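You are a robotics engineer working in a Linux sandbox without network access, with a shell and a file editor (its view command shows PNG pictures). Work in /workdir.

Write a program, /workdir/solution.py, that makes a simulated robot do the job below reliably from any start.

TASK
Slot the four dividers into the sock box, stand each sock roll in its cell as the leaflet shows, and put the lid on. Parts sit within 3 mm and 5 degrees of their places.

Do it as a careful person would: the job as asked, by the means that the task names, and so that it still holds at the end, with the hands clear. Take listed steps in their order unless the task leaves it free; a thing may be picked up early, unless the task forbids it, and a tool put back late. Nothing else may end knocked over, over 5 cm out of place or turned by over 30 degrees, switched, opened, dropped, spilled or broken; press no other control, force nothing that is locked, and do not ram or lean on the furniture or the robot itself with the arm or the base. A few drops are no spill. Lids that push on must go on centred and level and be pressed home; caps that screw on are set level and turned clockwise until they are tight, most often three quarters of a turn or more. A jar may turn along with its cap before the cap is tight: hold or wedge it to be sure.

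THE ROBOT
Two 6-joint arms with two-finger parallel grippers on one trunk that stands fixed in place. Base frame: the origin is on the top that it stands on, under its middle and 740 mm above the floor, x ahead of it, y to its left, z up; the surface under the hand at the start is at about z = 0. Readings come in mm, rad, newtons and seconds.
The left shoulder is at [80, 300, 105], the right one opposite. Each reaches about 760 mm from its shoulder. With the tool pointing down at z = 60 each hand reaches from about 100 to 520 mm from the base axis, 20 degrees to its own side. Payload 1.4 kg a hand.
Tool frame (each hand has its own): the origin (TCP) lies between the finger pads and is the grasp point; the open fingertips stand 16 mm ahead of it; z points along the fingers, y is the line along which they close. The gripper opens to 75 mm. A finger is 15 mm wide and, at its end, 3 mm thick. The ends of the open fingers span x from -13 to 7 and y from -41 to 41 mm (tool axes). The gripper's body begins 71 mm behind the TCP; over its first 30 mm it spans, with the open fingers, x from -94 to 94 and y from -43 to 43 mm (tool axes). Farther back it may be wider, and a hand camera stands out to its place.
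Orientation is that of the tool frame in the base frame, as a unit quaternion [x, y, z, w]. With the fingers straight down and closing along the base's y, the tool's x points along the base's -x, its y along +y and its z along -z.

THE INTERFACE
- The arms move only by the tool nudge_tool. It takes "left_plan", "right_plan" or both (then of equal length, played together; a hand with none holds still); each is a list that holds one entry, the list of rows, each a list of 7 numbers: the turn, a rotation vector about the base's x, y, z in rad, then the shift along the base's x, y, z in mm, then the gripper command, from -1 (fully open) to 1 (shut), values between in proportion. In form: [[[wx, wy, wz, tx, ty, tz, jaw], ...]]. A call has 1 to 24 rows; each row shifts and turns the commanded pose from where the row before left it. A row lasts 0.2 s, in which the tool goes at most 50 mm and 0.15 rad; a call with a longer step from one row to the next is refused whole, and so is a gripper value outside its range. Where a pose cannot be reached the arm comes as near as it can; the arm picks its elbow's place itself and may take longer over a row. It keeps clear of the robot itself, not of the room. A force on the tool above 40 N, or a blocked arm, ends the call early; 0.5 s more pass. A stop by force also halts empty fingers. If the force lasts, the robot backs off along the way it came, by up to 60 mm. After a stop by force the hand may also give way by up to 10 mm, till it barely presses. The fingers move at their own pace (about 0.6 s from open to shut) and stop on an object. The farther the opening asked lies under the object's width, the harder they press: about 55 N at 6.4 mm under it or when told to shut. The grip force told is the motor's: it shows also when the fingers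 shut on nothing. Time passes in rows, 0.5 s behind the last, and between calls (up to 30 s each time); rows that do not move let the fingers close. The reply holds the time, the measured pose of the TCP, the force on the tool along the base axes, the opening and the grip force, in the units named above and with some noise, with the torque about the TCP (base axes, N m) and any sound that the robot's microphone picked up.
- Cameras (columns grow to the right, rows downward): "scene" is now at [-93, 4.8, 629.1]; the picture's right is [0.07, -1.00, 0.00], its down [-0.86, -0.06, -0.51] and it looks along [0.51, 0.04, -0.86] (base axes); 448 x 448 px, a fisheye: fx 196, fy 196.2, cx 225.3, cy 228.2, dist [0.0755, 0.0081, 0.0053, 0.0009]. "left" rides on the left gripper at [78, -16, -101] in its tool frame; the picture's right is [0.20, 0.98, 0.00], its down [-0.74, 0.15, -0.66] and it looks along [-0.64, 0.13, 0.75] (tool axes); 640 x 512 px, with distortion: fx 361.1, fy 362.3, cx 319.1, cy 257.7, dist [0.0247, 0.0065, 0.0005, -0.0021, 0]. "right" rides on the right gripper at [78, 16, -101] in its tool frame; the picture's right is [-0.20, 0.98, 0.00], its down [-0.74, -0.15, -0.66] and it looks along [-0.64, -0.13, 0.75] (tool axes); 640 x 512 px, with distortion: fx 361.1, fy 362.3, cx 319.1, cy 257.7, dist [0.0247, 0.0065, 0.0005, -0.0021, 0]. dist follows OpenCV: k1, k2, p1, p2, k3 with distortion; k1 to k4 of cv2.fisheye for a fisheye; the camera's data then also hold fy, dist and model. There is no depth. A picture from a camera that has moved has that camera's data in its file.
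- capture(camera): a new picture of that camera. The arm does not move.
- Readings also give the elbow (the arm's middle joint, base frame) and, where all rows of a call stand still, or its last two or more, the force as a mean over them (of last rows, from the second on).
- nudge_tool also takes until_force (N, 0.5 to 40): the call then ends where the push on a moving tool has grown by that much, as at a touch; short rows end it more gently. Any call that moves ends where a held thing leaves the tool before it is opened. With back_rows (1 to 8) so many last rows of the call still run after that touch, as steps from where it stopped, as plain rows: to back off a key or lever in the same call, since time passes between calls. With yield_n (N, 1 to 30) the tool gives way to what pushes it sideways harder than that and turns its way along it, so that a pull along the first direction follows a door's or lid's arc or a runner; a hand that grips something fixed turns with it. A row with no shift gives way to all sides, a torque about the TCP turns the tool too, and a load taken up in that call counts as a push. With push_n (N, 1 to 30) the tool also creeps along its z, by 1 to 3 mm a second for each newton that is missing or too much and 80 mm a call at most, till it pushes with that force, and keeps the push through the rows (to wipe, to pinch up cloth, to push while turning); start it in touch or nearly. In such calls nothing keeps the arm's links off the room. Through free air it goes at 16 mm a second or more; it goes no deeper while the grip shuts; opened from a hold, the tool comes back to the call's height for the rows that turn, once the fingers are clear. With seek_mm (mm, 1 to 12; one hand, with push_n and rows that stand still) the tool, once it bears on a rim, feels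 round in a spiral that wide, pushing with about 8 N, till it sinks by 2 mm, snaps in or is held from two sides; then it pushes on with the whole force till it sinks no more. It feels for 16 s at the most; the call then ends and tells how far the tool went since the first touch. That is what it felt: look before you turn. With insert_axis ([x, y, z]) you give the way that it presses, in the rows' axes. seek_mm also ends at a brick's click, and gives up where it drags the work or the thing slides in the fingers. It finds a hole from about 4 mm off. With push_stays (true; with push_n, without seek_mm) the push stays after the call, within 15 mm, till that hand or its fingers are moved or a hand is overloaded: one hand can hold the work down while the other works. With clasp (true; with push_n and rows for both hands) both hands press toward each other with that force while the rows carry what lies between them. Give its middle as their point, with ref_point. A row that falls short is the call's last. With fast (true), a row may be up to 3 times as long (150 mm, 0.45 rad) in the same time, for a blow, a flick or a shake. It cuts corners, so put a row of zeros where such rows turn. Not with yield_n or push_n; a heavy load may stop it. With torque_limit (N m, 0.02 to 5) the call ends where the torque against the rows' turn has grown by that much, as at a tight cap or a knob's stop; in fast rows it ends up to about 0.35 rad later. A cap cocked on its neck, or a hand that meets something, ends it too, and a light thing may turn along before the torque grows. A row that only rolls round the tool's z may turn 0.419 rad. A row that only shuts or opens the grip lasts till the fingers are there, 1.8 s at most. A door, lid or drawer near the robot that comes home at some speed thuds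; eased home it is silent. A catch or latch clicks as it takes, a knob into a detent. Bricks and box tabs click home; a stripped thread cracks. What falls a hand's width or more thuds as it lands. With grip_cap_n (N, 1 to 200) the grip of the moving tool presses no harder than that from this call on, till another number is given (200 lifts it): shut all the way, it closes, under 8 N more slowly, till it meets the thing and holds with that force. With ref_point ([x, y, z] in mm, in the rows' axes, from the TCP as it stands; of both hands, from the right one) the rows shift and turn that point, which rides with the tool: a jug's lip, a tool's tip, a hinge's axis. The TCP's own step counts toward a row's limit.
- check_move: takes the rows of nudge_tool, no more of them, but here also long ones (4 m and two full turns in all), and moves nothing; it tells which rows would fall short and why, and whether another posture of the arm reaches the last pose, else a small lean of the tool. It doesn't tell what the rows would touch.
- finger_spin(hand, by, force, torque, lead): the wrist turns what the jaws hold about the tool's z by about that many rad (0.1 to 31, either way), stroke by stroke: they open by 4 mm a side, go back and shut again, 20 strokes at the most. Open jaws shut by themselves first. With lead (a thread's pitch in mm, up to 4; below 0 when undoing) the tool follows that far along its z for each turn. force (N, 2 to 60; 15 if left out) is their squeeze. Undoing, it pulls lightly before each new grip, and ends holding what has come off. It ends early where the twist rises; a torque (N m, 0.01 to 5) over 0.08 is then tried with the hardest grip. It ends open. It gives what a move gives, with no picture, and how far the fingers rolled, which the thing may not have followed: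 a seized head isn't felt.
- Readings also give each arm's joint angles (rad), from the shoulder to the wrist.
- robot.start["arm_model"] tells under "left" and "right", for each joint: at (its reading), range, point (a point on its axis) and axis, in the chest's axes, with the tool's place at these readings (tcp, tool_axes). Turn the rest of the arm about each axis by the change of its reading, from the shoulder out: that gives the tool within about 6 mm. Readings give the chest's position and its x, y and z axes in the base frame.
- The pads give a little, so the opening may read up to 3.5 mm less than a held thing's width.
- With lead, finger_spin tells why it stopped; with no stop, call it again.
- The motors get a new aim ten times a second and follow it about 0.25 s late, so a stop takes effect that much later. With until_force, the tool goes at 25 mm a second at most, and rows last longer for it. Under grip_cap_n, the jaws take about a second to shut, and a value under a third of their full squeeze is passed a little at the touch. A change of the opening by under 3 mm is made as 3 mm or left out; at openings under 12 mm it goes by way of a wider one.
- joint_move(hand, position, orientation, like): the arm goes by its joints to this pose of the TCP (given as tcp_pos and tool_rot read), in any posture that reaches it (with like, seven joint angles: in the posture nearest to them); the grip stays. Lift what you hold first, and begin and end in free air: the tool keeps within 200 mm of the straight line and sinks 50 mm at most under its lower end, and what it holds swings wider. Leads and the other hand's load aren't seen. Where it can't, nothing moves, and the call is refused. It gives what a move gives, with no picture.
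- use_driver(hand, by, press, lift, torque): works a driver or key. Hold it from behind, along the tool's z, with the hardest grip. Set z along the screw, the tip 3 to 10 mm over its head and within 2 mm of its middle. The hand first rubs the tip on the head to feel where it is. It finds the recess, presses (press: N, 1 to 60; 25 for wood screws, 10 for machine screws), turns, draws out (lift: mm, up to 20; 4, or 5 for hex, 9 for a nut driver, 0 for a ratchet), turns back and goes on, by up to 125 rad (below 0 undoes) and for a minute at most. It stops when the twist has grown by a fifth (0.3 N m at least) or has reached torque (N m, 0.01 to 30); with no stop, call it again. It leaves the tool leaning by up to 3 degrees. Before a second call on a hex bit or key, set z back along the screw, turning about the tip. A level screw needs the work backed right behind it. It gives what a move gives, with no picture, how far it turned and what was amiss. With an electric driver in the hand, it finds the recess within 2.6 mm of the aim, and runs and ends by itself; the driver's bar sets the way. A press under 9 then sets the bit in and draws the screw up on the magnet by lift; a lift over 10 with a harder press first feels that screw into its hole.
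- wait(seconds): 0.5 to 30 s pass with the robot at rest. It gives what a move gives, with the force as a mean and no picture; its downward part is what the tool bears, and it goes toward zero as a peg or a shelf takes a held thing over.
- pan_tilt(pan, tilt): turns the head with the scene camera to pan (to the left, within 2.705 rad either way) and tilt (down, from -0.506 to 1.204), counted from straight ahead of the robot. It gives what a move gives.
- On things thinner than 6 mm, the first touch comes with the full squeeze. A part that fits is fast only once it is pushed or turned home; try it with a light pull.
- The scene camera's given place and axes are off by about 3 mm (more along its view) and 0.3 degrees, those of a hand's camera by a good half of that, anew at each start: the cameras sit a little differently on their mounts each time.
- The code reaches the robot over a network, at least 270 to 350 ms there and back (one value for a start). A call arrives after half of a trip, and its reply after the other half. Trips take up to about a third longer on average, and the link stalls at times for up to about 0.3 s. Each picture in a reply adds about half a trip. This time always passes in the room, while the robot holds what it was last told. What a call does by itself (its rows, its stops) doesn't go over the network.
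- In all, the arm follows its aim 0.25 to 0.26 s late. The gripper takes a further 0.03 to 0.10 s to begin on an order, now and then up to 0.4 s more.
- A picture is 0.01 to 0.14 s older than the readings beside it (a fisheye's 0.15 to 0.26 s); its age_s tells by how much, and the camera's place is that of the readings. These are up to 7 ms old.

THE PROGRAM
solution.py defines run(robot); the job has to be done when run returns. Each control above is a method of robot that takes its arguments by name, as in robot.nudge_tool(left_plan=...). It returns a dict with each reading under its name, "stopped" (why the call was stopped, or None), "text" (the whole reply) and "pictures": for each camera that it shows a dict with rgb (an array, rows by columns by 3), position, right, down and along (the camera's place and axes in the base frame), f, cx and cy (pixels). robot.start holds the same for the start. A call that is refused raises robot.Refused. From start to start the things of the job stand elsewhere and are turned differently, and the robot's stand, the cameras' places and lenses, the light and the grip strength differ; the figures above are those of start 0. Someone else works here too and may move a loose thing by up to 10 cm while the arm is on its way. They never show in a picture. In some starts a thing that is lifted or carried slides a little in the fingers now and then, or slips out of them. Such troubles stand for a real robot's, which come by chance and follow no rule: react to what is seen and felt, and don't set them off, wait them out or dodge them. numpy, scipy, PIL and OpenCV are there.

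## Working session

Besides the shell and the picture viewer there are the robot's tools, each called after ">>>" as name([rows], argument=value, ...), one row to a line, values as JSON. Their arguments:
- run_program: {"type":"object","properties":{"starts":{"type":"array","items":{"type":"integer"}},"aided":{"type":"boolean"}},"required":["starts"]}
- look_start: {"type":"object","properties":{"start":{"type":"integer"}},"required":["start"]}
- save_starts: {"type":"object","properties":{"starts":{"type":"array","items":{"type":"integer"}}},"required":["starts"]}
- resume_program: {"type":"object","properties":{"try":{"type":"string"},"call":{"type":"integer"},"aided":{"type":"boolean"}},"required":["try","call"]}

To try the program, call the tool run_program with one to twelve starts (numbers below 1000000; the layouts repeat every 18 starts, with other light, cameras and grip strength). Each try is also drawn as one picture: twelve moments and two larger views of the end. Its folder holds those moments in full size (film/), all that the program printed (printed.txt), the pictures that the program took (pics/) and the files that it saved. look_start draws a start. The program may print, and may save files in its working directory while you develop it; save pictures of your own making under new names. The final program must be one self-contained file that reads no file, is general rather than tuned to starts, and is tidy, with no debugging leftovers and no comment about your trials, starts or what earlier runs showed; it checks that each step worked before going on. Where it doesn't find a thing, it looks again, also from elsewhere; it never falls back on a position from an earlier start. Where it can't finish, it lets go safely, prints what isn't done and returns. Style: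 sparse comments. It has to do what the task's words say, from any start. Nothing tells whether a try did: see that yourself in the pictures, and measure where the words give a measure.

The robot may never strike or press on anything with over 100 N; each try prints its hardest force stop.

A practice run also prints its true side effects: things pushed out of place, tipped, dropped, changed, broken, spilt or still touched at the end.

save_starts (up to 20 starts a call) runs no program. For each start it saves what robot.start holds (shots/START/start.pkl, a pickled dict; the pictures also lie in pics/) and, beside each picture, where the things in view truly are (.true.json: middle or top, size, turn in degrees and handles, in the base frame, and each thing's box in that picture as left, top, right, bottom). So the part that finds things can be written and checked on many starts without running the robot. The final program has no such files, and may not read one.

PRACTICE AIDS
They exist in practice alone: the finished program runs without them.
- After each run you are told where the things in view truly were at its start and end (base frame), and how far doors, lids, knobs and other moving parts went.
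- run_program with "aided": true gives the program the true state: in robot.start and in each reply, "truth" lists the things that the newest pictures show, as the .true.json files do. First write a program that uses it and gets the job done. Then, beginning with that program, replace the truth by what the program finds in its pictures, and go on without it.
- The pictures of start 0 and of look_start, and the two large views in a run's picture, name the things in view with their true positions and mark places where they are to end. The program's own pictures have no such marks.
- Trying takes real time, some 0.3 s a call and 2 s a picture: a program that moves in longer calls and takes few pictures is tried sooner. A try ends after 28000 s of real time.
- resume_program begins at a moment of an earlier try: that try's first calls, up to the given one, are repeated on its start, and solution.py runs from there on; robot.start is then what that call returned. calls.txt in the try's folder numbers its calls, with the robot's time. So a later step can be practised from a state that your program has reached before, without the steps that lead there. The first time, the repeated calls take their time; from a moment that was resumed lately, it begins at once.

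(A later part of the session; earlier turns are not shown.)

```bash
cd /workdir && cat src/z_run.py dev/r1.py dev/dbg.py dev/rec.py; diff -r old/src_052 src
```

```text
def run(robot):
    job = Job(robot)
    if job.attempt(job.read_leaflet):
        rolls = [(Roll, name, cell) for name, cell in zip(job.plan, CELLS)]
        for step in SLOTS + rolls + rolls + [COVER]:
            if not job.attempt(job.assemble, *step):
                part = job.seated(step[2])
                if not part or part.fallen is not None or job.left.held or job.right.held:
                    break
    for arm in job.arms:
        job.withdraw(arm)
    undone = [str(kind(name, place)) for kind, name, place in SLOTS + [(Roll, *r) for r in zip(job.plan or SOCKS, CELLS)] + [COVER]
              if not (job.seated(place) and job.seated(place).checked)]
    print('Not done: ' + ', '.join(undone) if undone else 'The box is filled and shut.')

def run(robot):
    robot = Recorder(robot)
    opt = eval(open('/workdir/dev/opt.txt').read())
    dice = np.random.default_rng(int(np.sum(robot.start['pictures']['scene']['rgb'])) if robot.start['pictures'].get('scene') else 0)
    if opt.get('resume'):
        job, S = _restore(opt['resume'], robot); first = opt.get('step', S.get('step'))
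        for a in job.arms: a.read(robot.start)
        for p in job.parts: p.__dict__.setdefault('fallen', None)
        if 'trouble' in opt['resume']:
            job.setbacks = 1
            for a in job.arms: job.recover(a, True)
            job.survey()
    else: job, first = Job(robot), -1
    if first >= 0 or job.attempt(job.read_leaflet):
        log(job.plan)
        rolls = [(Roll, name, cell) for name, cell in zip(job.plan, CELLS)]
        for k, step in enumerate(SLOTS + rolls + rolls + [COVER]):
            if k >= first and k in opt.get('steps', range(99)):
                checkpoint(job, k)
                if k in opt.get('drops', ()): _DROP['rows'] = int(dice.integers(*{Divider: opt.get('rows', (40, 75)), Roll: (8, 45), Lid: (8, 36)}[step[0]]))
                if not job.attempt(job.assemble, *step) and (job.left.held or job.right.held or not job.seated(step[2]) or job.seated(step[2]).fallen is not None): log('GIVEN UP'); print('GIVEN UP', k); break
    checkpoint(job, 99)
    for arm in job.arms: job.withdraw(arm)
    print('checked', sum(p.checked for p in job.parts), 'calls', robot._n); _draw()


import sys as _sys, copy as _copy, traceback as _tb
np.set_printoptions(precision=1, suppress=True, linewidth=220)
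_os.makedirs('dbg', exist_ok=True)
_LOG = open('log.txt', 'w')
def log(*a):
    print(*a, file=_LOG); _LOG.flush()
def _where(k=2):
    f, out = _sys._getframe(k), []
    while f is not None:
        if f.f_code.co_name in ('slot', 'slotted', 'stands', 'cover', 'covers', 'take', 'calibrate', 'read_leaflet', 'find_dividers', 'find_rolls', 'carry', 'drag', 'pick_lid', 'recover', 'lift', 'grasp', 'relay', 'withdraw', 'rescue', 'trace', 'landings', 'take_lying', 'hand_over', 'retake'): out.append('%s:%d' % (f.f_code.co_name, f.f_lineno))
        f = f.f_back
    return '/'.join(out[::-1])
def _dump(job, name, light=False, **extra):
    def plain(o, drop=()): return {k: v for k, v in o.__dict__.items() if k not in ('robot', 'edges', 'kin', 'held', 'arms', 'parts', 'left', 'right', 'fixtures', 'fix', 'stand') + drop}
    S = dict(job=plain(job, ('top', 'hints', 'unseen') if light else ()), things=[(type(t).__name__, plain(t)) for t in job.parts], fixtures=[s.__dict__ for s in job.fixtures],
             arms=[(plain(a, ('reply',) if light else ()), a.kin.__dict__, job.parts.index(a.held) if a.held in job.parts else None) for a in job.arms], **extra)
    try: _pickle.dump(S, open(name, 'wb'))
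    except Exception as e: log('DUMP FAILED', e)
def _restore(name, robot):
    S = _pickle.load(open(name, 'rb'))
    def make(c, d):
        o = c.__new__(c); o.__dict__.update(d); return o
    job = make(Job, S['job']); job.robot = robot; job.fixtures = [make(Solid, d) for d in S['fixtures']]
    job.parts = [make(globals()[c], d) for c, d in S['things']]
    for t in job.parts:
        if isinstance(t, Divider): t.edges = Divider(t.name, t.T).edges
    job.arms = []
    for d, k, h in S['arms']:
        a = make(Arm, d); a.kin = make(Kinematics, k); a.robot = robot; a.stand = [post(a.kin.base, 61, 120), block(frame(a.kin.base - Y * 50 * a.side), [45, 61], 48)]; a.__dict__.setdefault("barred", []); a.held = None if h is None else job.parts[h]; job.arms.append(a)
    job.left, job.right = job.arms
    return job, S
_views = []
_U = np.array([DEG] * 3 + [1] * 3)
def _draw():
    while _views:
        n, tag, v = _views.pop(0)
        im = (255 * (np.clip(v.rgb[..., ::-1], 0, 255) / 255) ** 0.8).astype(np.uint8).copy()
        for k, f in enumerate(getattr(v, 'fits', [])):
            if hasattr(f, 'uv'):
                for u, hh, vv in zip(f.uv, f.hit, f.free):
                    if vv: cv2.circle(im, tuple(int(x) for x in u.round()), 1, ((0, 255, 0) if f.model is box_edges else (255, 255, 0)) if hh else (0, 0, 255), -1)
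        for r in getattr(v, 'rolls', []): cv2.circle(im, tuple(int(x) for x in v.project(r.T[:3, 3] + Z * ROLL_H)), 3, (255, 0, 255), -1)
        cv2.putText(im, '%d %s' % (n, tag), (5, 500), 0, 0.6, (255, 255, 255), 2)
        cv2.imwrite('dbg/%03d.jpg' % n, im)
_fit = Fit.__init__
def _dbg_fit(f, view, model, *a, **k):
    _fit(f, view, model, *a, **k); f.model = model
    view.__dict__.setdefault('fits', []).append(f)
    if _QUIET: view.fits.pop()
    elif model is not box_edges and not view.fisheye:
        log('     fit %s: hits %d share %.2f strain %.1f d' % (_where(), f.hits, f.share, f.strain), getattr(f, 'd', np.zeros(6)) / _U, 'sd', np.sqrt(np.diag(f.C)) / _U)
Fit.__init__ = _dbg_fit
_look, _alook = Job.look, Arm.look
def _dbg_alook(self, *a):
    self._v = v = _alook(self, *a); return v
def _dbg_look(self, arm, *a, **k):
    _draw()
    n, tag = self.robot._n + 1, _where()
    _dump(self, 'dbg/%03d.pkl' % n, True, tag=tag, hand=arm.name)
    before = arm.pose()
    Arm.look = _dbg_alook
    try: return _look(self, arm, *a, **k)
    finally:
        v = arm.__dict__.pop('_v', None)
        if v:
            _views.append((n, tag, v)); f = (getattr(v, 'fits', None) or [None])[0]
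            log('%3d %-5s %-30s' % (n, arm.name, tag), 'box %s hits %3d share %.2f strain %4.1f' % ('ok' if f.good else '--', f.hits, f.share, f.strain) if f else '', 'moved', (arm.pose() - before)[:3, 3], 'tcp', arm.pose()[:3, 3], 'w %.1f' % arm.width, 'rolls', len(self.loose(Roll)))
Job.look = _dbg_look
_settle = Arm.settle
def _dbg_settle(self, goal, *a, **k):
    n = self.robot._n; e0 = untwist(inv(self.pose()) @ goal)
    _settle(self, goal, *a, **k)
    log('     settle %s calls %d from' % (_where(), self.robot._n - n), e0 / _U, 'to', untwist(inv(self.pose()) @ goal) / _U, 'F', self.force)
Arm.settle = _dbg_settle
_glide = Arm.glide
def _dbg_glide(self, goal, *a, **k):
    _glide(self, goal, *a, **k)
    log('     glide %d %s z %.1f left' % (self.robot._n, _where(), goal[2, 3]), untwist(inv(self.pose()) @ goal) / _U, 'F', self.force)
Arm.glide = _dbg_glide
_sink = Arm.sink
def _dbg_sink(self, *a, **k):
    r = _sink(self, *a, **k); log('     sink %s left %.1f' % (_where(), r), 'F', self.force); return r
Arm.sink = _dbg_sink
_choose = Job.choose
def _dbg_choose(self, arm, thing, *a, **k):
    t0 = _time.process_time(); r = _choose(self, arm, thing, *a, **k)
    if r[1] is None: log('     choose', arm.name, thing, thing.T[:3, 3], 'none')
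    else:
        def yl(T): return '(yaw %.0f lean %.0f)' % (np.arctan2(-T[0, 1], T[1, 1]) / DEG, np.arccos(np.clip(-T[2, 2], -1, 1)) / DEG)
        log('     choose', arm.name, thing, thing.T[:3, 3], 'cost %.0f' % r[0], r[1][:3, 3], yl(thing.T @ r[1]), yl(r[2] @ r[1]), 't %.1f' % (_time.process_time() - t0))
    return r
Job.choose = _dbg_choose
def _wrap_check(name):
    f = getattr(Job, name)
    def g(self, arm, part):
        r = f(self, arm, part); e = untwist(inv(self.box @ part.seat) @ part.T) / _U
        log('CHECK', self.robot._n, part, r, (part.T - self.box @ part.seat)[:3, 3], e[:3]); return r
    setattr(Job, name, g)
for _n in ('slotted', 'stands', 'covers'): _wrap_check(_n)
_complain = Job.complain
def _dbg_complain(self, t):
    _complain(self, t); _draw(); _dump(self, 'dbg/trouble_%03d.pkl_' % self.robot._n)
    log('TROUBLE', self.robot._n, repr(t), '/'.join('%s:%d' % (f.name, f.lineno) for f in _tb.extract_tb(t.__traceback__) if 'dbg' not in f.name))
Job.complain = _dbg_complain
def checkpoint(job, step):
    _draw(); _dump(job, 'cp_%03d.pkl' % job.robot._n, step=step); log('CHECKPOINT call', job.robot._n, 'step', step, 'cpu %.0f' % _time.process_time())
_search = Arm.search
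def _dbg_search(self, a, b, free):
    t0 = _time.process_time()
    try: r = None; r = _search(self, a, b, free); return r
    finally: log('SEARCH', _where(), self.name, a, b, 'vias', r and len(r), 'cpu %.1f' % (_time.process_time() - t0))
Arm.search = _dbg_search
_QUIET = []
_trace = Job.trace
def _dbg_trace(self, arm, part):
    t0, T0 = _time.process_time(), part.T
    _view = Job.view
    def view(*a, **k):
        _QUIET.clear(); v = _view(*a, **k); _QUIET.append(1); return v
    Job.view = view
    try: _trace(self, arm, part)
    finally:
        Job.view = _view; _QUIET.clear()
        name = {'Lid': 'lid', 'Divider': part.name + ' divider', 'Roll': part.name + ' sock'}[type(part).__name__]
        true = [(t['centre'], t['yaw'], t['tilt']) for t in arm.reply.get('truth') or [] if name in t['name']]
        half = {'Lid': 17.5, 'Divider': 24, 'Roll': 32}[type(part).__name__]
        log('TRACE', self.robot._n, part, 'from', T0[:3, 3], '%.0f' % (yaw_of(T0) / DEG), 'to', apply(part.T, Z * half), 'yaw %.1f tilt %.1f' % (yaw_of(part.T) / DEG, np.arccos(min(part.T[2, 2], 1)) / DEG), 'true', true, 'cpu %.1f' % (_time.process_time() - t0))
Job.trace = _dbg_trace
_DROP = dict(rows=None)
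_send = Arm.send
def _dbg_send(self, aims):
    if not self.held or _DROP['rows'] is None or self.opening > 0: return _send(self, aims)
    j = _DROP['rows']; _DROP['rows'] -= len(aims)
    if j >= len(aims): return _send(self, aims)
    _DROP['rows'] = None
    rows = []
    for k, T in enumerate(self.kin.chain(aims[:j + 3])[0]):
        turn, shift = rotvec(T[:3, :3] @ self.sent[:3, :3].T).round(4), (T - self.sent)[:3, 3].round(1)
        self.sent = frame(self.sent[:3, 3] + shift, rot(turn) @ self.sent[:3, :3])
        rows.append([*turn.tolist(), *shift.tolist(), float(1 - (self.held.width + 14) * (k >= j) / 37.5)])
    self.aim = aims[:j + 3][-1]
    rows += [[0] * 6 + rows[-1][6:]] * 3 + [[0] * 6 + [1]] * 5
    for part in (rows[:-20], rows[-20:]):
        for i in range(0, len(part), 24): self.read(self.robot.nudge_tool(**{self.name + '_plan': [part[i:i + 24]]}))
    log('DROP', self.robot._n, self.held, _where(), 'w', self.width, 'step %.0f' % np.linalg.norm(rows[min(j, len(rows) - 1)][3:6]), (self.pose() @ self.hold)[:3, 3])
    raise Trouble('forced drop')
Arm.send = _dbg_send
import pickle as _pickle, os as _os, time as _time


class Recorder:
    def __init__(self, robot):
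        self._robot, self._n = robot, 0
        self.start = robot.start
        self._f = open('rec.pkl', 'wb')
        self._put('start', {}, robot.start)

    def _put(self, name, kw, r):
        r = dict(r)
        r['pictures'] = {c: {k: v for k, v in p.items() if k != 'rgb'} for c, p in (r.get('pictures') or {}).items()}
        _pickle.dump((self._n, name, kw, r), self._f)
        self._f.flush()

    def note(self, what, **kw):
        _pickle.dump((self._n, 'note', dict(what=what, **kw), {}), self._f)
        self._f.flush()

    def __getattr__(self, name):
        f = getattr(self._robot, name)
        if not callable(f) or isinstance(f, type):
            return f

        def call(**kw):
            self._n += 1
            r = f(**kw)
            self._put(name, kw, r)
            return r
        return call


import resource as _res
try: _res.setrlimit(_res.RLIMIT_CPU, (900, 900))
except Exception: pass
diff -r old/src_052/d_find.py src/d_find.py
273c273
<             if min(a.hits, b.hits) and a.hits + b.hits > 180 and a.share + b.share > 1.36 and b.T[2, 2] > -0.8:
---
>             if min(a.hits, b.hits) and a.hits + b.hits > 180 and a.share + b.share > 1.36 and b.T[2, 2] > -0.55:
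diff -r old/src_052/f_job.py src/f_job.py
666a667,670
>         if part.fallen is not None and self.by_box(part):
>             with suppress(Trouble):  # it may have fallen into its place
>                 sits(arm, part)
>                 part.fallen, part.lying = None, False
```

```bash
cd /workdir && sed -n 298,462p src/f_job.py
```

```text
    def askew(self, arm, T):
        options = [upright([0, 0, 0], yaw * DEG) for yaw in (-15, 15)]
        return max(options, key=lambda R: arm.kin.margin(arm.solve([levelled(T, 92) @ R @ inv(arm.hold)]))[0])

    def in_hand(self, arm, model, C, over_box=False):
        """Measures how the held part sits in the fingers; C tells how it may have slid about them."""
        view, A = self.look(arm, over_box), adjoint(frame(inv(arm.hold)[:3, 3]))
        view.free, T, C = view.bare, arm.pose() @ arm.hold, A @ C @ A.T
        if (fit := Fit(view, model, T, C, 30)).share < 0.9 and not over_box:
            fit = max(fit, fit_along(view, model, T, 4 * C), key=lambda fit: fit.score)
        if fit.share > 0.53:
            return inv(arm.pose()) @ fit.T
        if over_box:  # wood hardly shows against wood
            return arm.hold
        raise Trouble(f'the {arm.held} is not seen in the fingers')

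    def carry(self, arm, end):
        """Sets the held part down, by feel for the height."""
        T = end @ inv(arm.hold)
        if np.linalg.norm((arm.pose() - T)[:2, 3]) > 15:
            self.lift(arm, 92)
            self.travel(arm, arm.way_up(T, 96 - end[2, 3])[-1])
            self.look(arm, arm.held.seat is not None)
        way = arm.way_up(shifted(T, Z * 5), max((arm.pose() - T)[2, 3] - 5, 0))
        arm.follow(way[-2::-1], 15)
        left = arm.sink(T, [2.5, 0, -2.5, -5, -7.5], 1.5)
        arm.settle(shifted(T, Z * (left + 1.5)), arm.hold[:3, 3], 0.6, 0.008, 8)
        self.release(arm)

    def spots(self, part):
        """Free places near a part: for a divider along its own line, for a roll anywhere in good reach."""
        solids = self.solids(self.left, part) + self.left.stand + [block(self.box, BOX, RIM)]
        if not isinstance(part, Roll):
            spots = [part.T @ frame(X * d) for d in (70, -70)]
            return [T for T in spots if min(solid.gap(apply(T, part.balls[:, :3])).min() for solid in solids) > 15]
        P = GROUND[::6, ::6][self.top[::6, ::6]]
        P = P[np.abs(np.linalg.norm(P - self.left.kin.base, axis=1) - 335) < 85]
        room = np.min([solid.gap(P + Z * 5) for solid in solids + [post(self.rack, 110, 20)]], 0) - ROLL_R
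        cost = np.linalg.norm(P - part.T[:3, 3], axis=1) + 20 * np.maximum(45 - room, 0) + 3 * np.maximum(120 - P[:, 0], 0)
        return [frame(p) for p in P[room > 20][np.argsort(cost[room > 20])[:24:4]]]

    def relay(self, part, T, limit):
        """Lets either arm move a part to a spot from which the left one brings it to T, if each costs less than the limit."""
        origin, options = part.T, []
        for spot in self.spots(part):
            part.T = spot
            onward = self.choose(self.left, part, T)[0]
            part.T = origin
            options += [((self.choose(arm, part, spot, False)[0], onward), arm, spot) for arm in self.arms if onward < limit]
        costs, arm, spot = min(options, key=lambda option: sum(option[0]), default=([np.inf], None, None))
        if max(costs) < limit:
            self.calibrate(arm)
            self.carry(arm, self.take(arm, part, spot, False))
            part.T = levelled(part.T, spot[2, 3])
        return max(costs) < limit

    # ---- dividers

    def find_dividers(self):
        T = upright(self.rack, yaw_of(self.box) + np.pi / 2)
        T = T @ upright([0, 0, 0], np.pi * (T[:3, 0] @ (self.rack - self.left.kin.base) < 0))
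        views = []
        for x, y in ((0, 150), (-80, 70), (-30, 0), (-50, -60)):
            with suppress(NoView):
                views.append(self.view(self.left, apply(T, [x, y, TALL]), yaw_of(T), 280, 25))
        found = find_dividers(views, T, lambda P: block(self.box, BOX, RIM).gap(P) > 8)
        known = sorted(self.loose(Divider), key=lambda part: -min((np.linalg.norm((T - part.T)[:3, 3]) for _, T in found), default=0))
        for part in known:  # those that are not found again have been knocked over
            part.fallen = part.T
        self.replace(known)
        for part in [Divider(kind, T) for kind, T in found] + known:
            if sum(other.name == part.name for other in self.parts) < 2:
                self.parts.append(part)

    def pick_divider(self, name, T):
        if self.setbacks % 2 or not any(part.name == name for part in self.loose(Divider)):
            self.find_dividers()
        return min((part for part in self.loose(Divider) if part.name == name), default=None,
                   key=lambda part: -1 if part.fallen is not None else self.choose(self.left, part, T)[0])

    def show_end(self, arm, q):
        """Swings the held divider from these joint angles till the camera sees its end against the bare table."""
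        options = q + np.outer(sorted(np.arange(-90, 91, 5) * DEG, key=abs), np.eye(6)[0])
        T, end = arm.chain(options)[0], X * np.sign(arm.hold[0, 0]) * (arm.held.half - 10)
        eye, ends = (T @ arm.mount)[:, :3, 3], [(T @ arm.hold @ frame(end + Z * z))[:, :3, 3] for z in (0, TALL)]
        behind = np.array([eye + (P - eye) * (eye[:, 2:] - z) / (eye - P)[:, 2:] for P in ends for z in (5, 40, 75)])
        clear = np.min([solid.gap(behind).min(0) for solid in self.solids(arm) + [block(self.box, BOX, RIM), post(self.rack, 110, 20)]], 0)
        good = (arm.kin.margin(options) > 0.02) & (arm.gaps(options, self.solids(arm))[:, 0] > 12)
        self.travel(arm, options[np.where(good, np.minimum(clear, 12), -99).argmax()])

    def slot(self, arm, end):
        """Brings the held divider in askew, turns it into line and lowers it; it is kept in hand if it sticks."""
        def tool(height, turn=frame()):
            return levelled(end, height) @ turn @ inv(arm.hold)

        part, slide = arm.held, spread([0.3, 2, 0.25], [3, 1.5, 2.5])
        mouth, edges = 55 if part.name == 'long' else 31, divider_edges(part.name, True)
        self.lift(arm, 86)
        askew = self.askew(arm, end)
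        self.show_end(arm, arm.solve([tool(96, askew)])[0])
        arm.hold = self.in_hand(arm, edges, slide)
        arm.centre(apply(arm.hold, inv(arm.hold)[:3, 3] * [1, 0, 1])[1])
        self.travel(arm, arm.solve([tool(96, askew)])[0])
        hold = self.in_hand(arm, edges, slide, True)
        part.slid = not part.slid and np.linalg.norm(untwist(inv(arm.hold) @ hold)[:3]) > 2.4 * DEG
        if part.slid:
            arm.hold = hold
            return
        if arm.sink(tool(0, askew), [90, 85, 80, 75], 4, 0.4) > 79:
            return
        arm.glide(tool(70, askew), 10, 0)
        arm.glide(tool(70), 10, 0)
        if part.astray(arm.pose() @ arm.hold, levelled(end, 70)) > 5:
            return
        arm.glide(tool(mouth + 12), 8, 0)
        self.look(arm, need_box=True)
        arm.sink(tool(mouth), [9, 6.5, 4, 2], 4, 0.4)
        if arm.sink(tool(mouth), [0, -2, -4, -7, -11, -16], 4) < -12 and arm.sink(tool(FLOOR), np.arange(mouth - 27, -16, -5), 6) < 6:
            self.release(arm)

    def slotted(self, arm, part):
        T = self.box @ part.seat
        across = T[:3, 1] * np.sign(T[:3, 1] @ (T[:3, 3] - arm.kin.base))
        view = self.view(arm, apply(T, Z * TALL), np.arctan2(*across[1::-1]), 250, 22, need_box=True)
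        fit = Fit(view, divider_edges(part.name, True, TALL), T, spread([0.1, 2, 0.1], [0.3, 0.3, 5]), 25)
        if fit.share < 0.55:
            raise Trouble(f'the {part} is not seen in its slot')
        part.T = fit.T
        return part.astray(fit.T, T) < 4

    def take_lying(self, arm, part):
        """Grasps a divider from above, where the fingertips come down on the least wood."""
        A, along = adjoint(frame(Z * TALL / 2)), part.T[:3, 0] * (part.T[:3, 0] @ (part.T[:3, 3] - arm.kin.base))
        view = self.view(arm, apply(part.T, Z * TALL / 2), np.arctan2(*along[1::-1]), 330, 30)
        if (fit := Fit(view, face_edges(part.name), part.T, A @ spread([6, 1, 1], [2, 2, 6]) @ A.T, 25)).share < 0.6:
            raise Trouble(f'the {part} does not lie as it seemed')
        part.T = fit.T
        places = grid(np.linspace(8 - part.half, part.half - 8, 31), [0, np.pi], [0, 15, -15])
        poses = [tool_at(apply(part.T, [x, 0, TALL / 2]), yaw_of(part.T) + yaw, lean * DEG) @ frame([2, 0, -14]) for x, yaw, lean in places]
        wood, free = view.sample(view.wood, np.array([apply(T, grid([-26, -16, -6, 4, 14], [-40, -32, 32, 40], [16])) for T in poses]))
        cost = self.rate(arm, [shifted(T, Z * 12) for T in poses], 15, self.solids(arm, part), 68.0) + self.vary(len(poses))
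        cost += 250 * np.sqrt(np.where(free, wood, 0.1).mean(1)) + np.abs(places) @ [0.1, 0, 1]
        if cost.min() == np.inf:
            raise Trouble(f'no grasp on the {part}')
        T, arm.opening = poses[cost.argmin()], 68.0
        part.T = part.T @ upright([0, 0, 0], np.pi * (places[cost.argmin(), 0] > 0))
        self.travel(arm, arm.way_up(T, 80)[-1])
        self.approach(arm, shifted(T, Z * 12), 68.0)
        T, arm.opening = shifted(T, Z * arm.sink(T, np.arange(9, -15, -2), 3)), 0.0
        arm.send([arm.aim] * 6)  # the fingertips stay pressed down while they close
        if by_faces := arm.width < TALL / 2 and abs(part.T[2, 2]) > 0.25:  # a steep one is righted by the fingers
            part.T = rolled(part.T, -np.arctan(part.T[2, 1] / part.T[2, 2]))
        self.close(arm, part, inv(part.T) @ T, part.width if by_faces else TALL)
        arm.glide(shifted(arm.pose(), Z * 20), 8, 0)
        arm.rise()

    def hand_over(self, giver, T, G):
        """Holds a divider out at T, rolled and raised as suits both arms, and grasps it at G with the other hand."""
        def leeway(arm, tool):
            q = arm.solve(options @ tool)
            return np.minimum(arm.kin.margin(q), (arm.gaps(q, self.things(part), 50.0) - [0, ROLL_H]).min(1) / 120)

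        taker, part, ready = self.other(giver), giver.held, G @ frame([30, 0, -60])
        options = np.array([rolled(shifted(T, Z * z), roll * DEG) for roll in sorted(range(-180, 180, 4), key=abs) for z in (0, 25, 50)])
        least = np.min([leeway(giver, inv(giver.hold)), leeway(taker, ready), leeway(taker, G)], 0).clip(None, 0.33)
```

```bash
cd /workdir && cat src/e_things.py; cat src/b_arm.py
```

```text
# ---------------------------------------------------------------- the parts

PAD = frame([2, 0, -5])  # the tool's frame from the middle of its pads


def border(T, bar, height):
    """The four sides of a frame as big as the box."""
    return [block(T @ frame(u * (a - bar / 2)), np.abs(u * bar / 2 + t * b)[:2], height) for u, t, a, b in sides(BOX)]


class Part:
    """A part at the frame T. Once it is in the box, seat is the frame in the box's at which it belongs."""
    lift, symmetry, lying, checked = 90, 2, False, False
    seat = fallen = taken = None

    def __init__(self, name, T):
        self.name, self.T, self.origin = name, T, T

    def __str__(self):
        return f'{self.name} {type(self).__name__.lower()}'

    def opaque(self):
        return self.solids()

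    def turned(self, T):
        ways = self.symmetry if self.seat is None or isinstance(self, Divider) else 1
        return [T @ upright([0, 0, 0], 2 * np.pi * k / ways) for k in range(ways)]


class Divider(Part):
    width, opening, leans, slid = 4.0, 15.0, range(0, 31, 5), False

    def __init__(self, kind, T):
        super().__init__(kind, T)
        self.half, self.edges = LENGTH[kind] / 2, divider_edges(kind)
        self.balls = np.c_[grid(np.linspace(3 - self.half, self.half - 3, 15), [0], [3, TALL - 3]), np.full(30, 3)]

    def solids(self):
        return [block(self.T, [self.half, self.width / 2], TALL)]

    def astray(self, T, goal):
        """How far off its ends are at T."""
        return np.abs(apply(T - goal, np.outer([-1, 1], X * self.half))).max()

    def grasps(self, lean, final):
        """Costs and frames of the tool. For the final move, the camera has to see the end behind the fingers."""
        ends = (60, 48, 42, 36) if final else self.half + np.array([0, -30, 30])
        return [(abs(end - ends[0]) / 5, upright([0, 0, 0], yaw) @ tool_at([end - self.half, 0, TALL - 14], 0, lean) @ PAD)
                for yaw in (0, np.pi) for end in ends]


class Roll(Part):
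    width, opening, leans, symmetry = 2 * ROLL_R, 62.0, [*range(0, 56, 5), -5, -10], 24
    balls = np.r_[np.c_[ring(ROLL_R - 4, 4, 8), np.full(8, 4)], [[0, 0, ROLL_H / 2, ROLL_R]]]
    tones, score = (), 0.0

    def solids(self):
        return [block(self.T, [0, 0], ROLL_H, ROLL_R)]

    def grasps(self, lean, final):
        return [(cost, tool_at([0, 0, ROLL_H - depth], yaw, lean) @ PAD) for cost, depth in ((0, 15), (20, 6)) for yaw in np.arange(0, 360, 15) * DEG]


class Lid(Part):
    width, opening, leans, lift = 2 * KNOB_R, 54.0, range(0, 46, 5), 30
    balls = np.c_[outline(BOX - 5, 5, 25), np.full(len(outline(BOX - 5, 5, 25)), 6)]
    edges = staticmethod(lid_edges)

    def solids(self):
        return [block(self.T, BOX, LID_TOP), block(self.T, [0, 0], KNOB_TOP, KNOB_R)]

    def opaque(self):
        return border(self.T, LID_BAR, LID_TOP) + self.solids()[1:]

    def grasps(self, lean, final):
        return [(0, tool_at([0, 0, KNOB_TOP - 6], yaw, lean) @ PAD) for yaw in np.arange(0, 360, 10) * DEG]


# ---------------------------------------------------------------- arms

LINK = 45.0


class Solid:
    """A block about the frame T, widened by a radius."""

    def __init__(self, T, half, radius=0.0):
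        self.T, self.back, self.half, self.radius = T, inv(T), np.array(half, float), radius

    def hull(self):
        P = grid(*[[-1, 0, 1]] * 3) * self.half
        return apply(self.T, (P[:, None] + ring(self.radius, 0, 8)).reshape(-1, 3))

    def gap(self, P):
        d = np.abs(apply(self.back, P)) - self.half
        a, b, c = np.moveaxis(d, -1, 0)
        flat = np.hypot(np.maximum(a, 0), np.maximum(b, 0)) + np.minimum(np.maximum(a, b), 0) - self.radius
        return np.hypot(np.maximum(flat, 0), np.maximum(c, 0)) + np.minimum(np.maximum(flat, c), 0)


def block(T, half, height, radius=0.0):
    return Solid(T @ frame(Z * height / 2), [*half, height / 2], radius)


def post(p, radius, height):
    return block(frame([p[0], p[1], 0]), [0, 0], height, radius)


MAST = [Solid(frame([-83, 0, 305], rot(-Y * 0.32)), [17, 15, 270]), block(frame(), [36, 36], 70), post([0, 0], 52, 40)]
KEEP_OFF = [Solid(frame([-68, 0, 305], rot(-Y * 0.32)), [0, 0, 285], 32), block(frame([-4, 0, 0]), [41, 41], 80), post([-4, 0], 34, 112), post([0, 0], 57, 52)]


def link_points(P):
    """Points along the links, from the wrist to the shoulder."""
    return np.stack([P[:, 5], P[:, 4]] + [P[:, j] + s * (P[:, j - 1] - P[:, j]) for j in (3, 2) for s in np.arange(5) / 5] + [P[:, 1]], 1)


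def hand_hulls(width):
    """Convex parts of the hand that its camera sees, in the tool frame."""
    tip = [[9, 0, 17], [9, 3, 17], [-5, 0, 17], [-5, 3, 17]]
    knee = [[9, 0, -13], [9, 8, -13], [-26, 0, -10], [-26, 8, -13]]
    root = [[10, 28, -52], [10, 28, -72], [10, 0, -72], [-62, 0, -62], [-62, 28, -62]]
    parts = [(np.array(P) + [0, width / 2, 0]) * [1, s, 1] for s in (1, -1) for P in (tip + knee, knee + root)]
    return parts + [grid([-60, 10], np.array([-38, 28]) + width / 2, [-63, -75]), grid([-90, 8], [-46, 46], [-70, -85])]


def hand_balls(width, side):
    """Rows of x, y, z and radius that fill the hand, in the tool frame."""
    finger = np.array([[6.5, 1.5, 14.5, 1.5], [-2.5, 1.5, 14.5, 1.5], [5.5, 2.5, 2, 2.5], [-11, 2.5, 2, 2.5], [4, 3.8, -12, 3.8],
                       [-9, 3.8, -12, 3.8], [-22, 3.8, -12, 3.8], [1, 7, -26, 7], [-15, 7, -26, 7], [-30, 7, -28, 7],
                       [-2, 12, -45, 12], [-22, 12, -45, 12], [-42, 12, -48, 12], [-4, 14, -62, 14], [-48, 14, -62, 14]])
    finger[:, 1] += width / 2
    body = np.r_[np.c_[grid([-78, -52, -26, 0], [-30, 0, 30], [-86]), np.full(12, 17)], np.c_[grid([-90], [-40, 40], [-76, -96]), np.full(4, 6)]]
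    return np.r_[finger, finger * [1, -1, 1, 1], body, [[78, -16 * side, -101, 22], [45, -10 * side, -112, 16]]]


class Arm:
    # How far off may be: the joints' zeros, the tool's frame, the arm's foot, and each joint by its play.
    ERRORS = np.r_[np.array([0.5, 0.2, 0.5, 2, 2, 2, 0.3, 0.3, 0.3]) * DEG, 2, 2, 2, np.array([0.3, 1, 0.1]) * DEG, 7, 7, 2,
                   np.array([0.13, 0.13, 0.08, 0.16, 0.2, 0.1]) * DEG]
    SAG = 0.0019 * DEG  # of the shoulder, for each mm that the wrist stands out

    def __init__(self, robot, name, chest):
        self.robot, self.name, self.side = robot, name, 1 if name == 'left' else -1
        self.kin = Kinematics(robot.start['arm_model'][name], chest)
        self.read(robot.start)
        self.aim, self.sent, self.opening, self.adrift, self.calibrated = self.q, self.kin.pose(self.q), 75.0, False, False
        self.held, self.hold = None, None  # the thing in the fingers, and its frame in the tool's
        self.stand = [post(self.kin.base, 61, 120), block(frame(self.kin.base - Y * 50 * self.side), [45, 61], 48)]
        self.barred = []  # joint angles that the robot would not go to
        self.lag = np.array([[-2, -2, -4, -6, -7, -9], [2, 4, 2, 8, 7, 9]]) / 1000
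        self.mount = inv(self.told) @ View(robot.start['pictures'][name]).T
        self.bias, self.doubt, self.seen_at = np.zeros(24), np.diag(self.ERRORS ** 2), self.q
        self.raised = self.kin.solve([tool_at(self.kin.base + [r, 0, z], 0, lean * DEG) for r, z, lean in
                                      ((270, 195, 15), (350, 215, 28), (200, 190, 10), (300, 260, 40), (430, 230, 40))])

    def read(self, reply):
        """Takes the readings; the tool's pose is told more finely than the joints."""
        name = self.name
        q = np.array(reply[name + '_joint angles'])[Kinematics.JOINTS]
        self.told = frame(reply[name + '_tcp_pos'], Rot.from_quat(reply[name + '_tool_rot']).as_matrix())
        weight = np.array([1000, 1000, 1000, 8, 8, 8])
        J = self.kin.jacobian(q) * weight[:, None]
        self.q = q + np.linalg.solve(J.T @ J + 800 ** 2 * np.eye(6), J.T @ (weight * untwist(inv(self.kin.pose(q)) @ self.told)))
        self.reply, self.width, self.force = reply, reply[name + '_width'], np.array(reply[name + '_wrist_force'])

    def offset(self, q):
        wrist = self.kin.chain(np.nan_to_num(q))[1][:, 5] - self.kin.base
        return self.bias[:6] + self.bias[18:] + np.outer(self.SAG * np.hypot(wrist[:, 0], wrist[:, 1]), np.eye(6)[1])

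    def foot(self):
        return frame(self.kin.base) @ twist(self.bias[12:18]) @ frame(-self.kin.base)

    def chain(self, q):
        """True tool frames and joint points, as far as the camera has shown them."""
        T, P, _ = self.kin.chain(q + self.offset(q))
        return self.foot() @ T @ twist(self.bias[6:12]), apply(self.foot(), P)

    def pose(self, q=None):
        return self.chain(self.q if q is None else q)[0][0]

    def solve(self, goals):
        q = self.kin.solve(inv(self.foot()) @ np.asarray(goals) @ inv(twist(self.bias[6:12])))
        return q - self.offset(q - self.offset(q))

    def effect(self):
        """Twist of the camera for each error."""
        J = self.kin.jacobian(self.q)
        return adjoint(inv(self.mount)) @ np.c_[J, np.eye(6), adjoint(inv(self.pose()) @ frame(self.kin.base)), J]

    def camera(self):
        """The camera's frame and its covariance; the joints' play is known only near where it was last seen."""
        keep = np.r_[np.ones(18), np.full(6, np.exp(-np.linalg.norm(self.q - self.seen_at) / 0.5 - 0.05))]
        self.bias, self.seen_at = self.bias * keep, self.q
        self.doubt = self.doubt * np.outer(keep, keep) + np.diag((1 - keep ** 2) * self.ERRORS ** 2)
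        return self.pose() @ self.mount, self.effect() @ self.doubt @ self.effect().T

    def learn(self, error, C):
        """Takes in by what twist the camera was seen to be off."""
        H = self.effect()
        gain = self.doubt @ H.T @ np.linalg.inv(H @ self.doubt @ H.T + C)
        self.bias = self.bias + gain @ error
        self.doubt = self.doubt - gain @ H @ self.doubt

    def forget(self, T, C):
        """Allows for the frame T, which the arm goes by, to be off by the covariance C."""
        A = adjoint(shifted(T, -self.kin.base))
        self.doubt[12:18, 12:18] += A @ C @ A.T
        self.calibrated = False

    def centre(self, y):
        """Moves the tool's frame sideways to where the pads were seen to meet."""
        self.bias[10] += y
        self.mount, self.hold = shifted(self.mount, -Y * y), shifted(self.hold, -Y * y)

    def gaps(self, q, solids, width=None):
        """For rows of joint angles: the least gap of arm and load to the robot or the solids, and the height of hand and load."""
        def parts(T, P):
            return np.einsum('nij,kj->nki', T[:, :3, :3], balls[:, :3]) + T[:, None, :3, 3], link_points(P)

        def least(solids, hand, links, pad=0.0):
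            points, radii = np.concatenate([hand, links], 1), np.r_[balls[:, 3] + pad, np.full(links.shape[1], LINK)]
            return [(solid.gap(points) - radii).min(1) for solid in solids]

        q, balls = np.nan_to_num(q), hand_balls(self.opening if width is None else width, self.side)
        if self.held:
            balls = np.r_[balls, np.c_[apply(self.hold, self.held.balls[:, :3]), self.held.balls[:, 3]]]
        hand, links = parts(*self.kin.chain(q)[:2])  # the robot keeps clear of itself by its readings
        own = np.linalg.norm(hand[:, :, None] - links[:, None, -6:], axis=3).min(2) - LINK - 3
        gaps = [(own - balls[:, 3]).min(1)] + least(self.stand, hand, links[:, :0]) + least(KEEP_OFF, hand, links)
        gaps += [150 * (np.linalg.norm(q - at, axis=1) - 0.15) for at in self.barred]
        hand, links = parts(*self.chain(q))
        gaps += [links[..., 2].min(1) - LINK] + least(solids, hand, links[:, :-1], 0.1 * np.maximum(-40 - balls[:, 2], 0))
        return np.c_[np.min(gaps, 0), (hand[..., 2] - balls[:, 3]).min(1)]

    def body(self):
        """The arm as solids."""
        T, P = self.chain(self.q)
        links = [Solid(frame(p), [0, 0, LINK], LINK) for p in link_points(P)[0]]
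        return links + self.stand + [Solid(T[0] @ frame([0, 0, -55]), [100, 60, 75])]

    def send(self, aims):
        """Plays a row for each of the aimed joint angles. The robot rounds rows, so what is cut off goes into the next."""
        rows = []
        for T in self.kin.chain(aims)[0]:
            turn, shift = rotvec(T[:3, :3] @ self.sent[:3, :3].T).round(4), (T - self.sent)[:3, 3].round(1)
            self.sent = frame(self.sent[:3, 3] + shift, rot(turn) @ self.sent[:3, :3])
            rows.append([*turn.tolist(), *shift.tolist(), float(1 - self.opening / 37.5)])
        self.aim = aims[-1]
        for i in range(0, len(rows), 24):
            self.read(self.robot.nudge_tool(**{self.name + '_plan': [rows[i:i + 24]]}))
            if short := 'out of reach' in self.reply['text']:
                self.barred.append(aims[min(np.linalg.norm(aims - self.q, axis=1).argmin() + 1, len(aims) - 1)])
            if self.reply['stopped'] or short:
                self.aim, self.sent, self.adrift = self.q, self.kin.pose(self.q), True
                raise Trouble(f"{self.name} arm stopped: {self.reply['stopped'] or 'out of reach'}")
            if self.dropped():
                raise Trouble(f'the {self.held} has left the fingers')

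    def dropped(self):
        return self.held and self.width < self.held.width / 2 - 0.5

    def steps(self, a, b, pace):
        """Joint angles from a to b, so close that the tool goes about pace mm from one to the next."""
        T = self.kin.chain(np.linspace(a, b, 9))[0]
        way = np.linalg.norm(np.diff(T[:, :3, 3], axis=0), axis=1).max()
        turn = np.linalg.norm(rotvec(T[1:, :3, :3] @ T[:-1, :3, :3].transpose(0, 2, 1)), axis=1).max()
        return np.linspace(a, b, 1 + max(1, int(np.ceil(8 * max(way, 310 * turn) / pace))))[1:]

    def follow(self, path, pace=40.0, learn=0.2):
        """Follows joint angles, aiming past each by what friction holds the joint back."""
        aims, at, way = [self.aim], self.q, np.zeros(6)
        for q in path:
            go = np.abs(q - at) > 0.0007
            way = np.where(go, np.sign(q - at), way)
            aims += list(self.steps(aims[-1], np.where(go, q - np.where(way > 0, *self.lag), aims[-1]), pace))
            at = np.where(go, q, at)
        ease = [aims[-1] + (aims[-2] - aims[-1]) * s for s in (0.4, 0.1, 0, 0)]
        self.send(aims[1:-1] + ease)
        miss = np.clip(self.q - self.aim - np.where(way > 0, *self.lag), -0.006, 0.006) * (way != 0)
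        self.lag += learn * miss * np.array([np.where(way > 0, 1, 0.3), np.where(way > 0, 0.3, 1)])

    def glide(self, goal, pace=15.0, learn=0.2):
        """Goes straight to a pose."""
        T = self.pose()
        d = untwist(inv(T) @ goal)
        n = int(max(np.linalg.norm(d[3:]), 310 * np.linalg.norm(d[:3])) / pace * 1.1) + 1
        path = self.solve([T @ twist(d * (k + 1) / n) for k in range(n)])
        if self.kin.margin(path).min() < -0.01:
            raise Trouble(f'{self.name} arm cannot reach')
        self.follow(path, min(2 * pace + 6, 42), learn)

    def sink(self, goal, heights, give, learn=0.0):
        """Goes down to a pose by steps, till something holds it back by more than give; returns the height that is left."""
        left = heights[0]
        for height in heights:
            height = max(height, left - give - 1.5)
            self.glide(shifted(goal, Z * height), 3, learn)
            left = (self.pose() - goal)[2, 3]
            if left > height + give or self.force[2] > 25:
                break
        return left

    def settle(self, goal, point=(0, 0, 0), near=0.7, turn=0.006, tries=5):
        """Creeps to a pose; the big joints make up, at the point, for steps that are too fine for the wrist."""
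        for _ in range(tries):
            e = untwist(inv(self.pose()) @ goal)
            off = e[3:] + np.cross(e[:3], point)
            if np.linalg.norm(off) < near and np.linalg.norm(e[:3]) < turn:
                break
            J = self.kin.jacobian(self.q)
            dq = np.linalg.solve(J, e)
            dq[3:] *= np.abs(dq[3:]) > 0.6 * turn
            J = J[3:] + np.cross(J[:3].T, point).T
            dq[:3] = np.linalg.solve(J[:, :3], off - J[:, 3:] @ dq[3:])
            self.follow([self.q + np.clip(dq, -0.1, 0.1)], 8, 0.4)

    def way_up(self, T, height, back=0.0):
        """Joint angles that rise from a pose; they tip the tool and draw it in no more than the reach asks for."""
        radial = (T[:3, 3] - self.kin.base) * [1, 1, 0]
        out, behind, draw = unit(radial), unit(np.cross(Z, T[:3, 1])), np.clip(0.75 * (np.linalg.norm(radial) - 250), -75, 150)
        for tip in sorted(np.arange(-21, 31, 3) * DEG, key=abs):
            q = self.solve([frame(T[:3, 3] + Z * height * s + (behind * back - out * tip * draw) * s ** 2,
                                  rot(np.cross(out, Z) * tip * s ** 2) @ T[:3, :3]) for s in np.linspace(0, 1, 7)])
            if self.kin.margin(q).min() > 0.02:
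                return q
        raise Trouble(f'{self.name} arm cannot reach')

    def rise(self, height=95.0):
        """Goes up till hand and load are that high."""
        missing = height - self.gaps([self.q], [])[0, 1]
        if missing > 3:
            self.follow(self.way_up(self.pose(), missing)[1:], 20)

    def travel(self, goal, solids):
        """Goes to joint angles above the rolls, by way of raised poses or a random search where the straight way is blocked."""
        start, known = self.q, {}
        ends = self.gaps([start, goal], solids) - 2

        def free(a, b, gain=45):
            if (key := (a.tobytes(), b.tobytes(), gain)) not in known:
                q = self.steps(a, b, 10)
                need = np.minimum(*(end + np.outer(np.linalg.norm(q - at, axis=1), [gain, 45]) for end, at in zip(ends, (start, goal))))
                known[key] = (self.gaps(q, solids) >= np.minimum(need, [15, 15 + ROLL_H])).all()
            return known[key]

        def vias(raised, *ends):
            return [np.r_[a[0], raised[1:5], b[5]] for a, b in ends]

        middle, ways = (start + goal) / 2, [[]]
        for q in self.raised:
            ways += [vias(q, (a, a)) for a in (middle, start, goal)]
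            ways += [vias(q, (start, start), (goal, goal)), vias(q, (start, start), (start, goal), (goal, goal)),
                     vias(q, (start, start), (goal, start), (goal, goal)), vias(q, (start, start), (start, 0 * q), (goal, 0 * q), (goal, goal))]
            ways += [vias(q, (start, start)) + vias(p, (goal, goal)) for p in self.raised]
        ways = sorted(([start, *way, goal] for way in ways), key=lambda way: np.linalg.norm(np.diff(way, axis=0), axis=1).sum())
        way = next((way[1:] for way in ways if all(free(a, b) for a, b in zip(way, way[1:]))), None)
        self.follow(way or self.search(start, goal, lambda a, b: free(a, b, 8)))
        if self.adrift:
            with suppress(self.robot.Refused):
                self.read(self.robot.joint_move(hand=self.name, position=self.sent[:3, 3].tolist(), like=self.reply[self.name + '_joint angles'],
                                                orientation=Rot.from_matrix(self.sent[:3, :3]).as_quat().tolist()))
                self.adrift = False

    def search(self, start, goal, free):
        """A way between joint angles: trees of free steps grow from both ends till they meet."""
        def nearest(tree, q):
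            return min(tree, key=lambda way: np.linalg.norm(way[-1] - q))

        trees, rng = ([[start]], [[goal]]), np.random.default_rng(0)
        steep = max(-0.6, *self.chain(np.array([start, goal]))[0][:, 2, 2] + 0.2)
        for k in range(3000):
            target = np.clip(rng.normal((start + goal) / 2, np.abs(start - goal) / 2 + 0.4), self.kin.low + [0.1, 0.1, 0.4, 0.1, 0.1, 0.1], self.kin.high - 0.1)
            way = nearest(trees[k % 2], target)
            q = way[-1] + unit(target - way[-1]) * min(0.35, np.linalg.norm(target - way[-1]))
            if self.pose(q)[2, 2] < steep and free(way[-1], q):
                trees[k % 2].append(way + [q])
                other = nearest(trees[1 - k % 2], q)
                if free(q, other[-1]):
                    way, short = (way + [q] + other[::-1])[::-1 if k % 2 else 1], []
                    while len(way) > 1:
                        way = way[next((i for i in range(len(way) - 1, 1, -1) if free(way[0], way[i])), 1):]
                        short.append(way[0])
                    return short
        raise Trouble(f'no free way for the {self.name} arm')

    def grip(self, opening):
        """The fingers shake the arm toward its aim, so the aim is first brought to where it stands."""
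        self.send([self.q - self.lag.mean(0)] * 2)
        self.opening = opening
        self.send([self.aim] * 3)

    def look(self, picture, table):
        view = View(picture, table)
        view.T, view.C = self.camera()
        for P in hand_hulls(self.width):
            view.hide(apply(inv(self.mount), P), 6)
        return view

    def fix(self, view, model, T):
        """Corrects the arm's pose and the view's by a thing that stands at T."""
        A = adjoint(inv(view.T) @ T)
        back = np.linalg.inv(A)
        fit = Fit(view, model, T, back @ view.C @ back.T + spread(0.15, 0.7), 50 if view.C[2, 2] > DEG ** 2 / 4 else 25)
        if fit.hits >= 25 and fit.share > 0.55 and fit.strain < 45:
            C = np.linalg.inv(fit.H + np.linalg.inv(spread(30, 300)))
            self.learn(-A @ C @ fit.pull, A @ (C + spread(0.05, 0.2)) @ A.T)
            view.T, view.C = self.pose() @ self.mount, self.effect() @ self.doubt @ self.effect().T
            fit.good = True
        return fit
```

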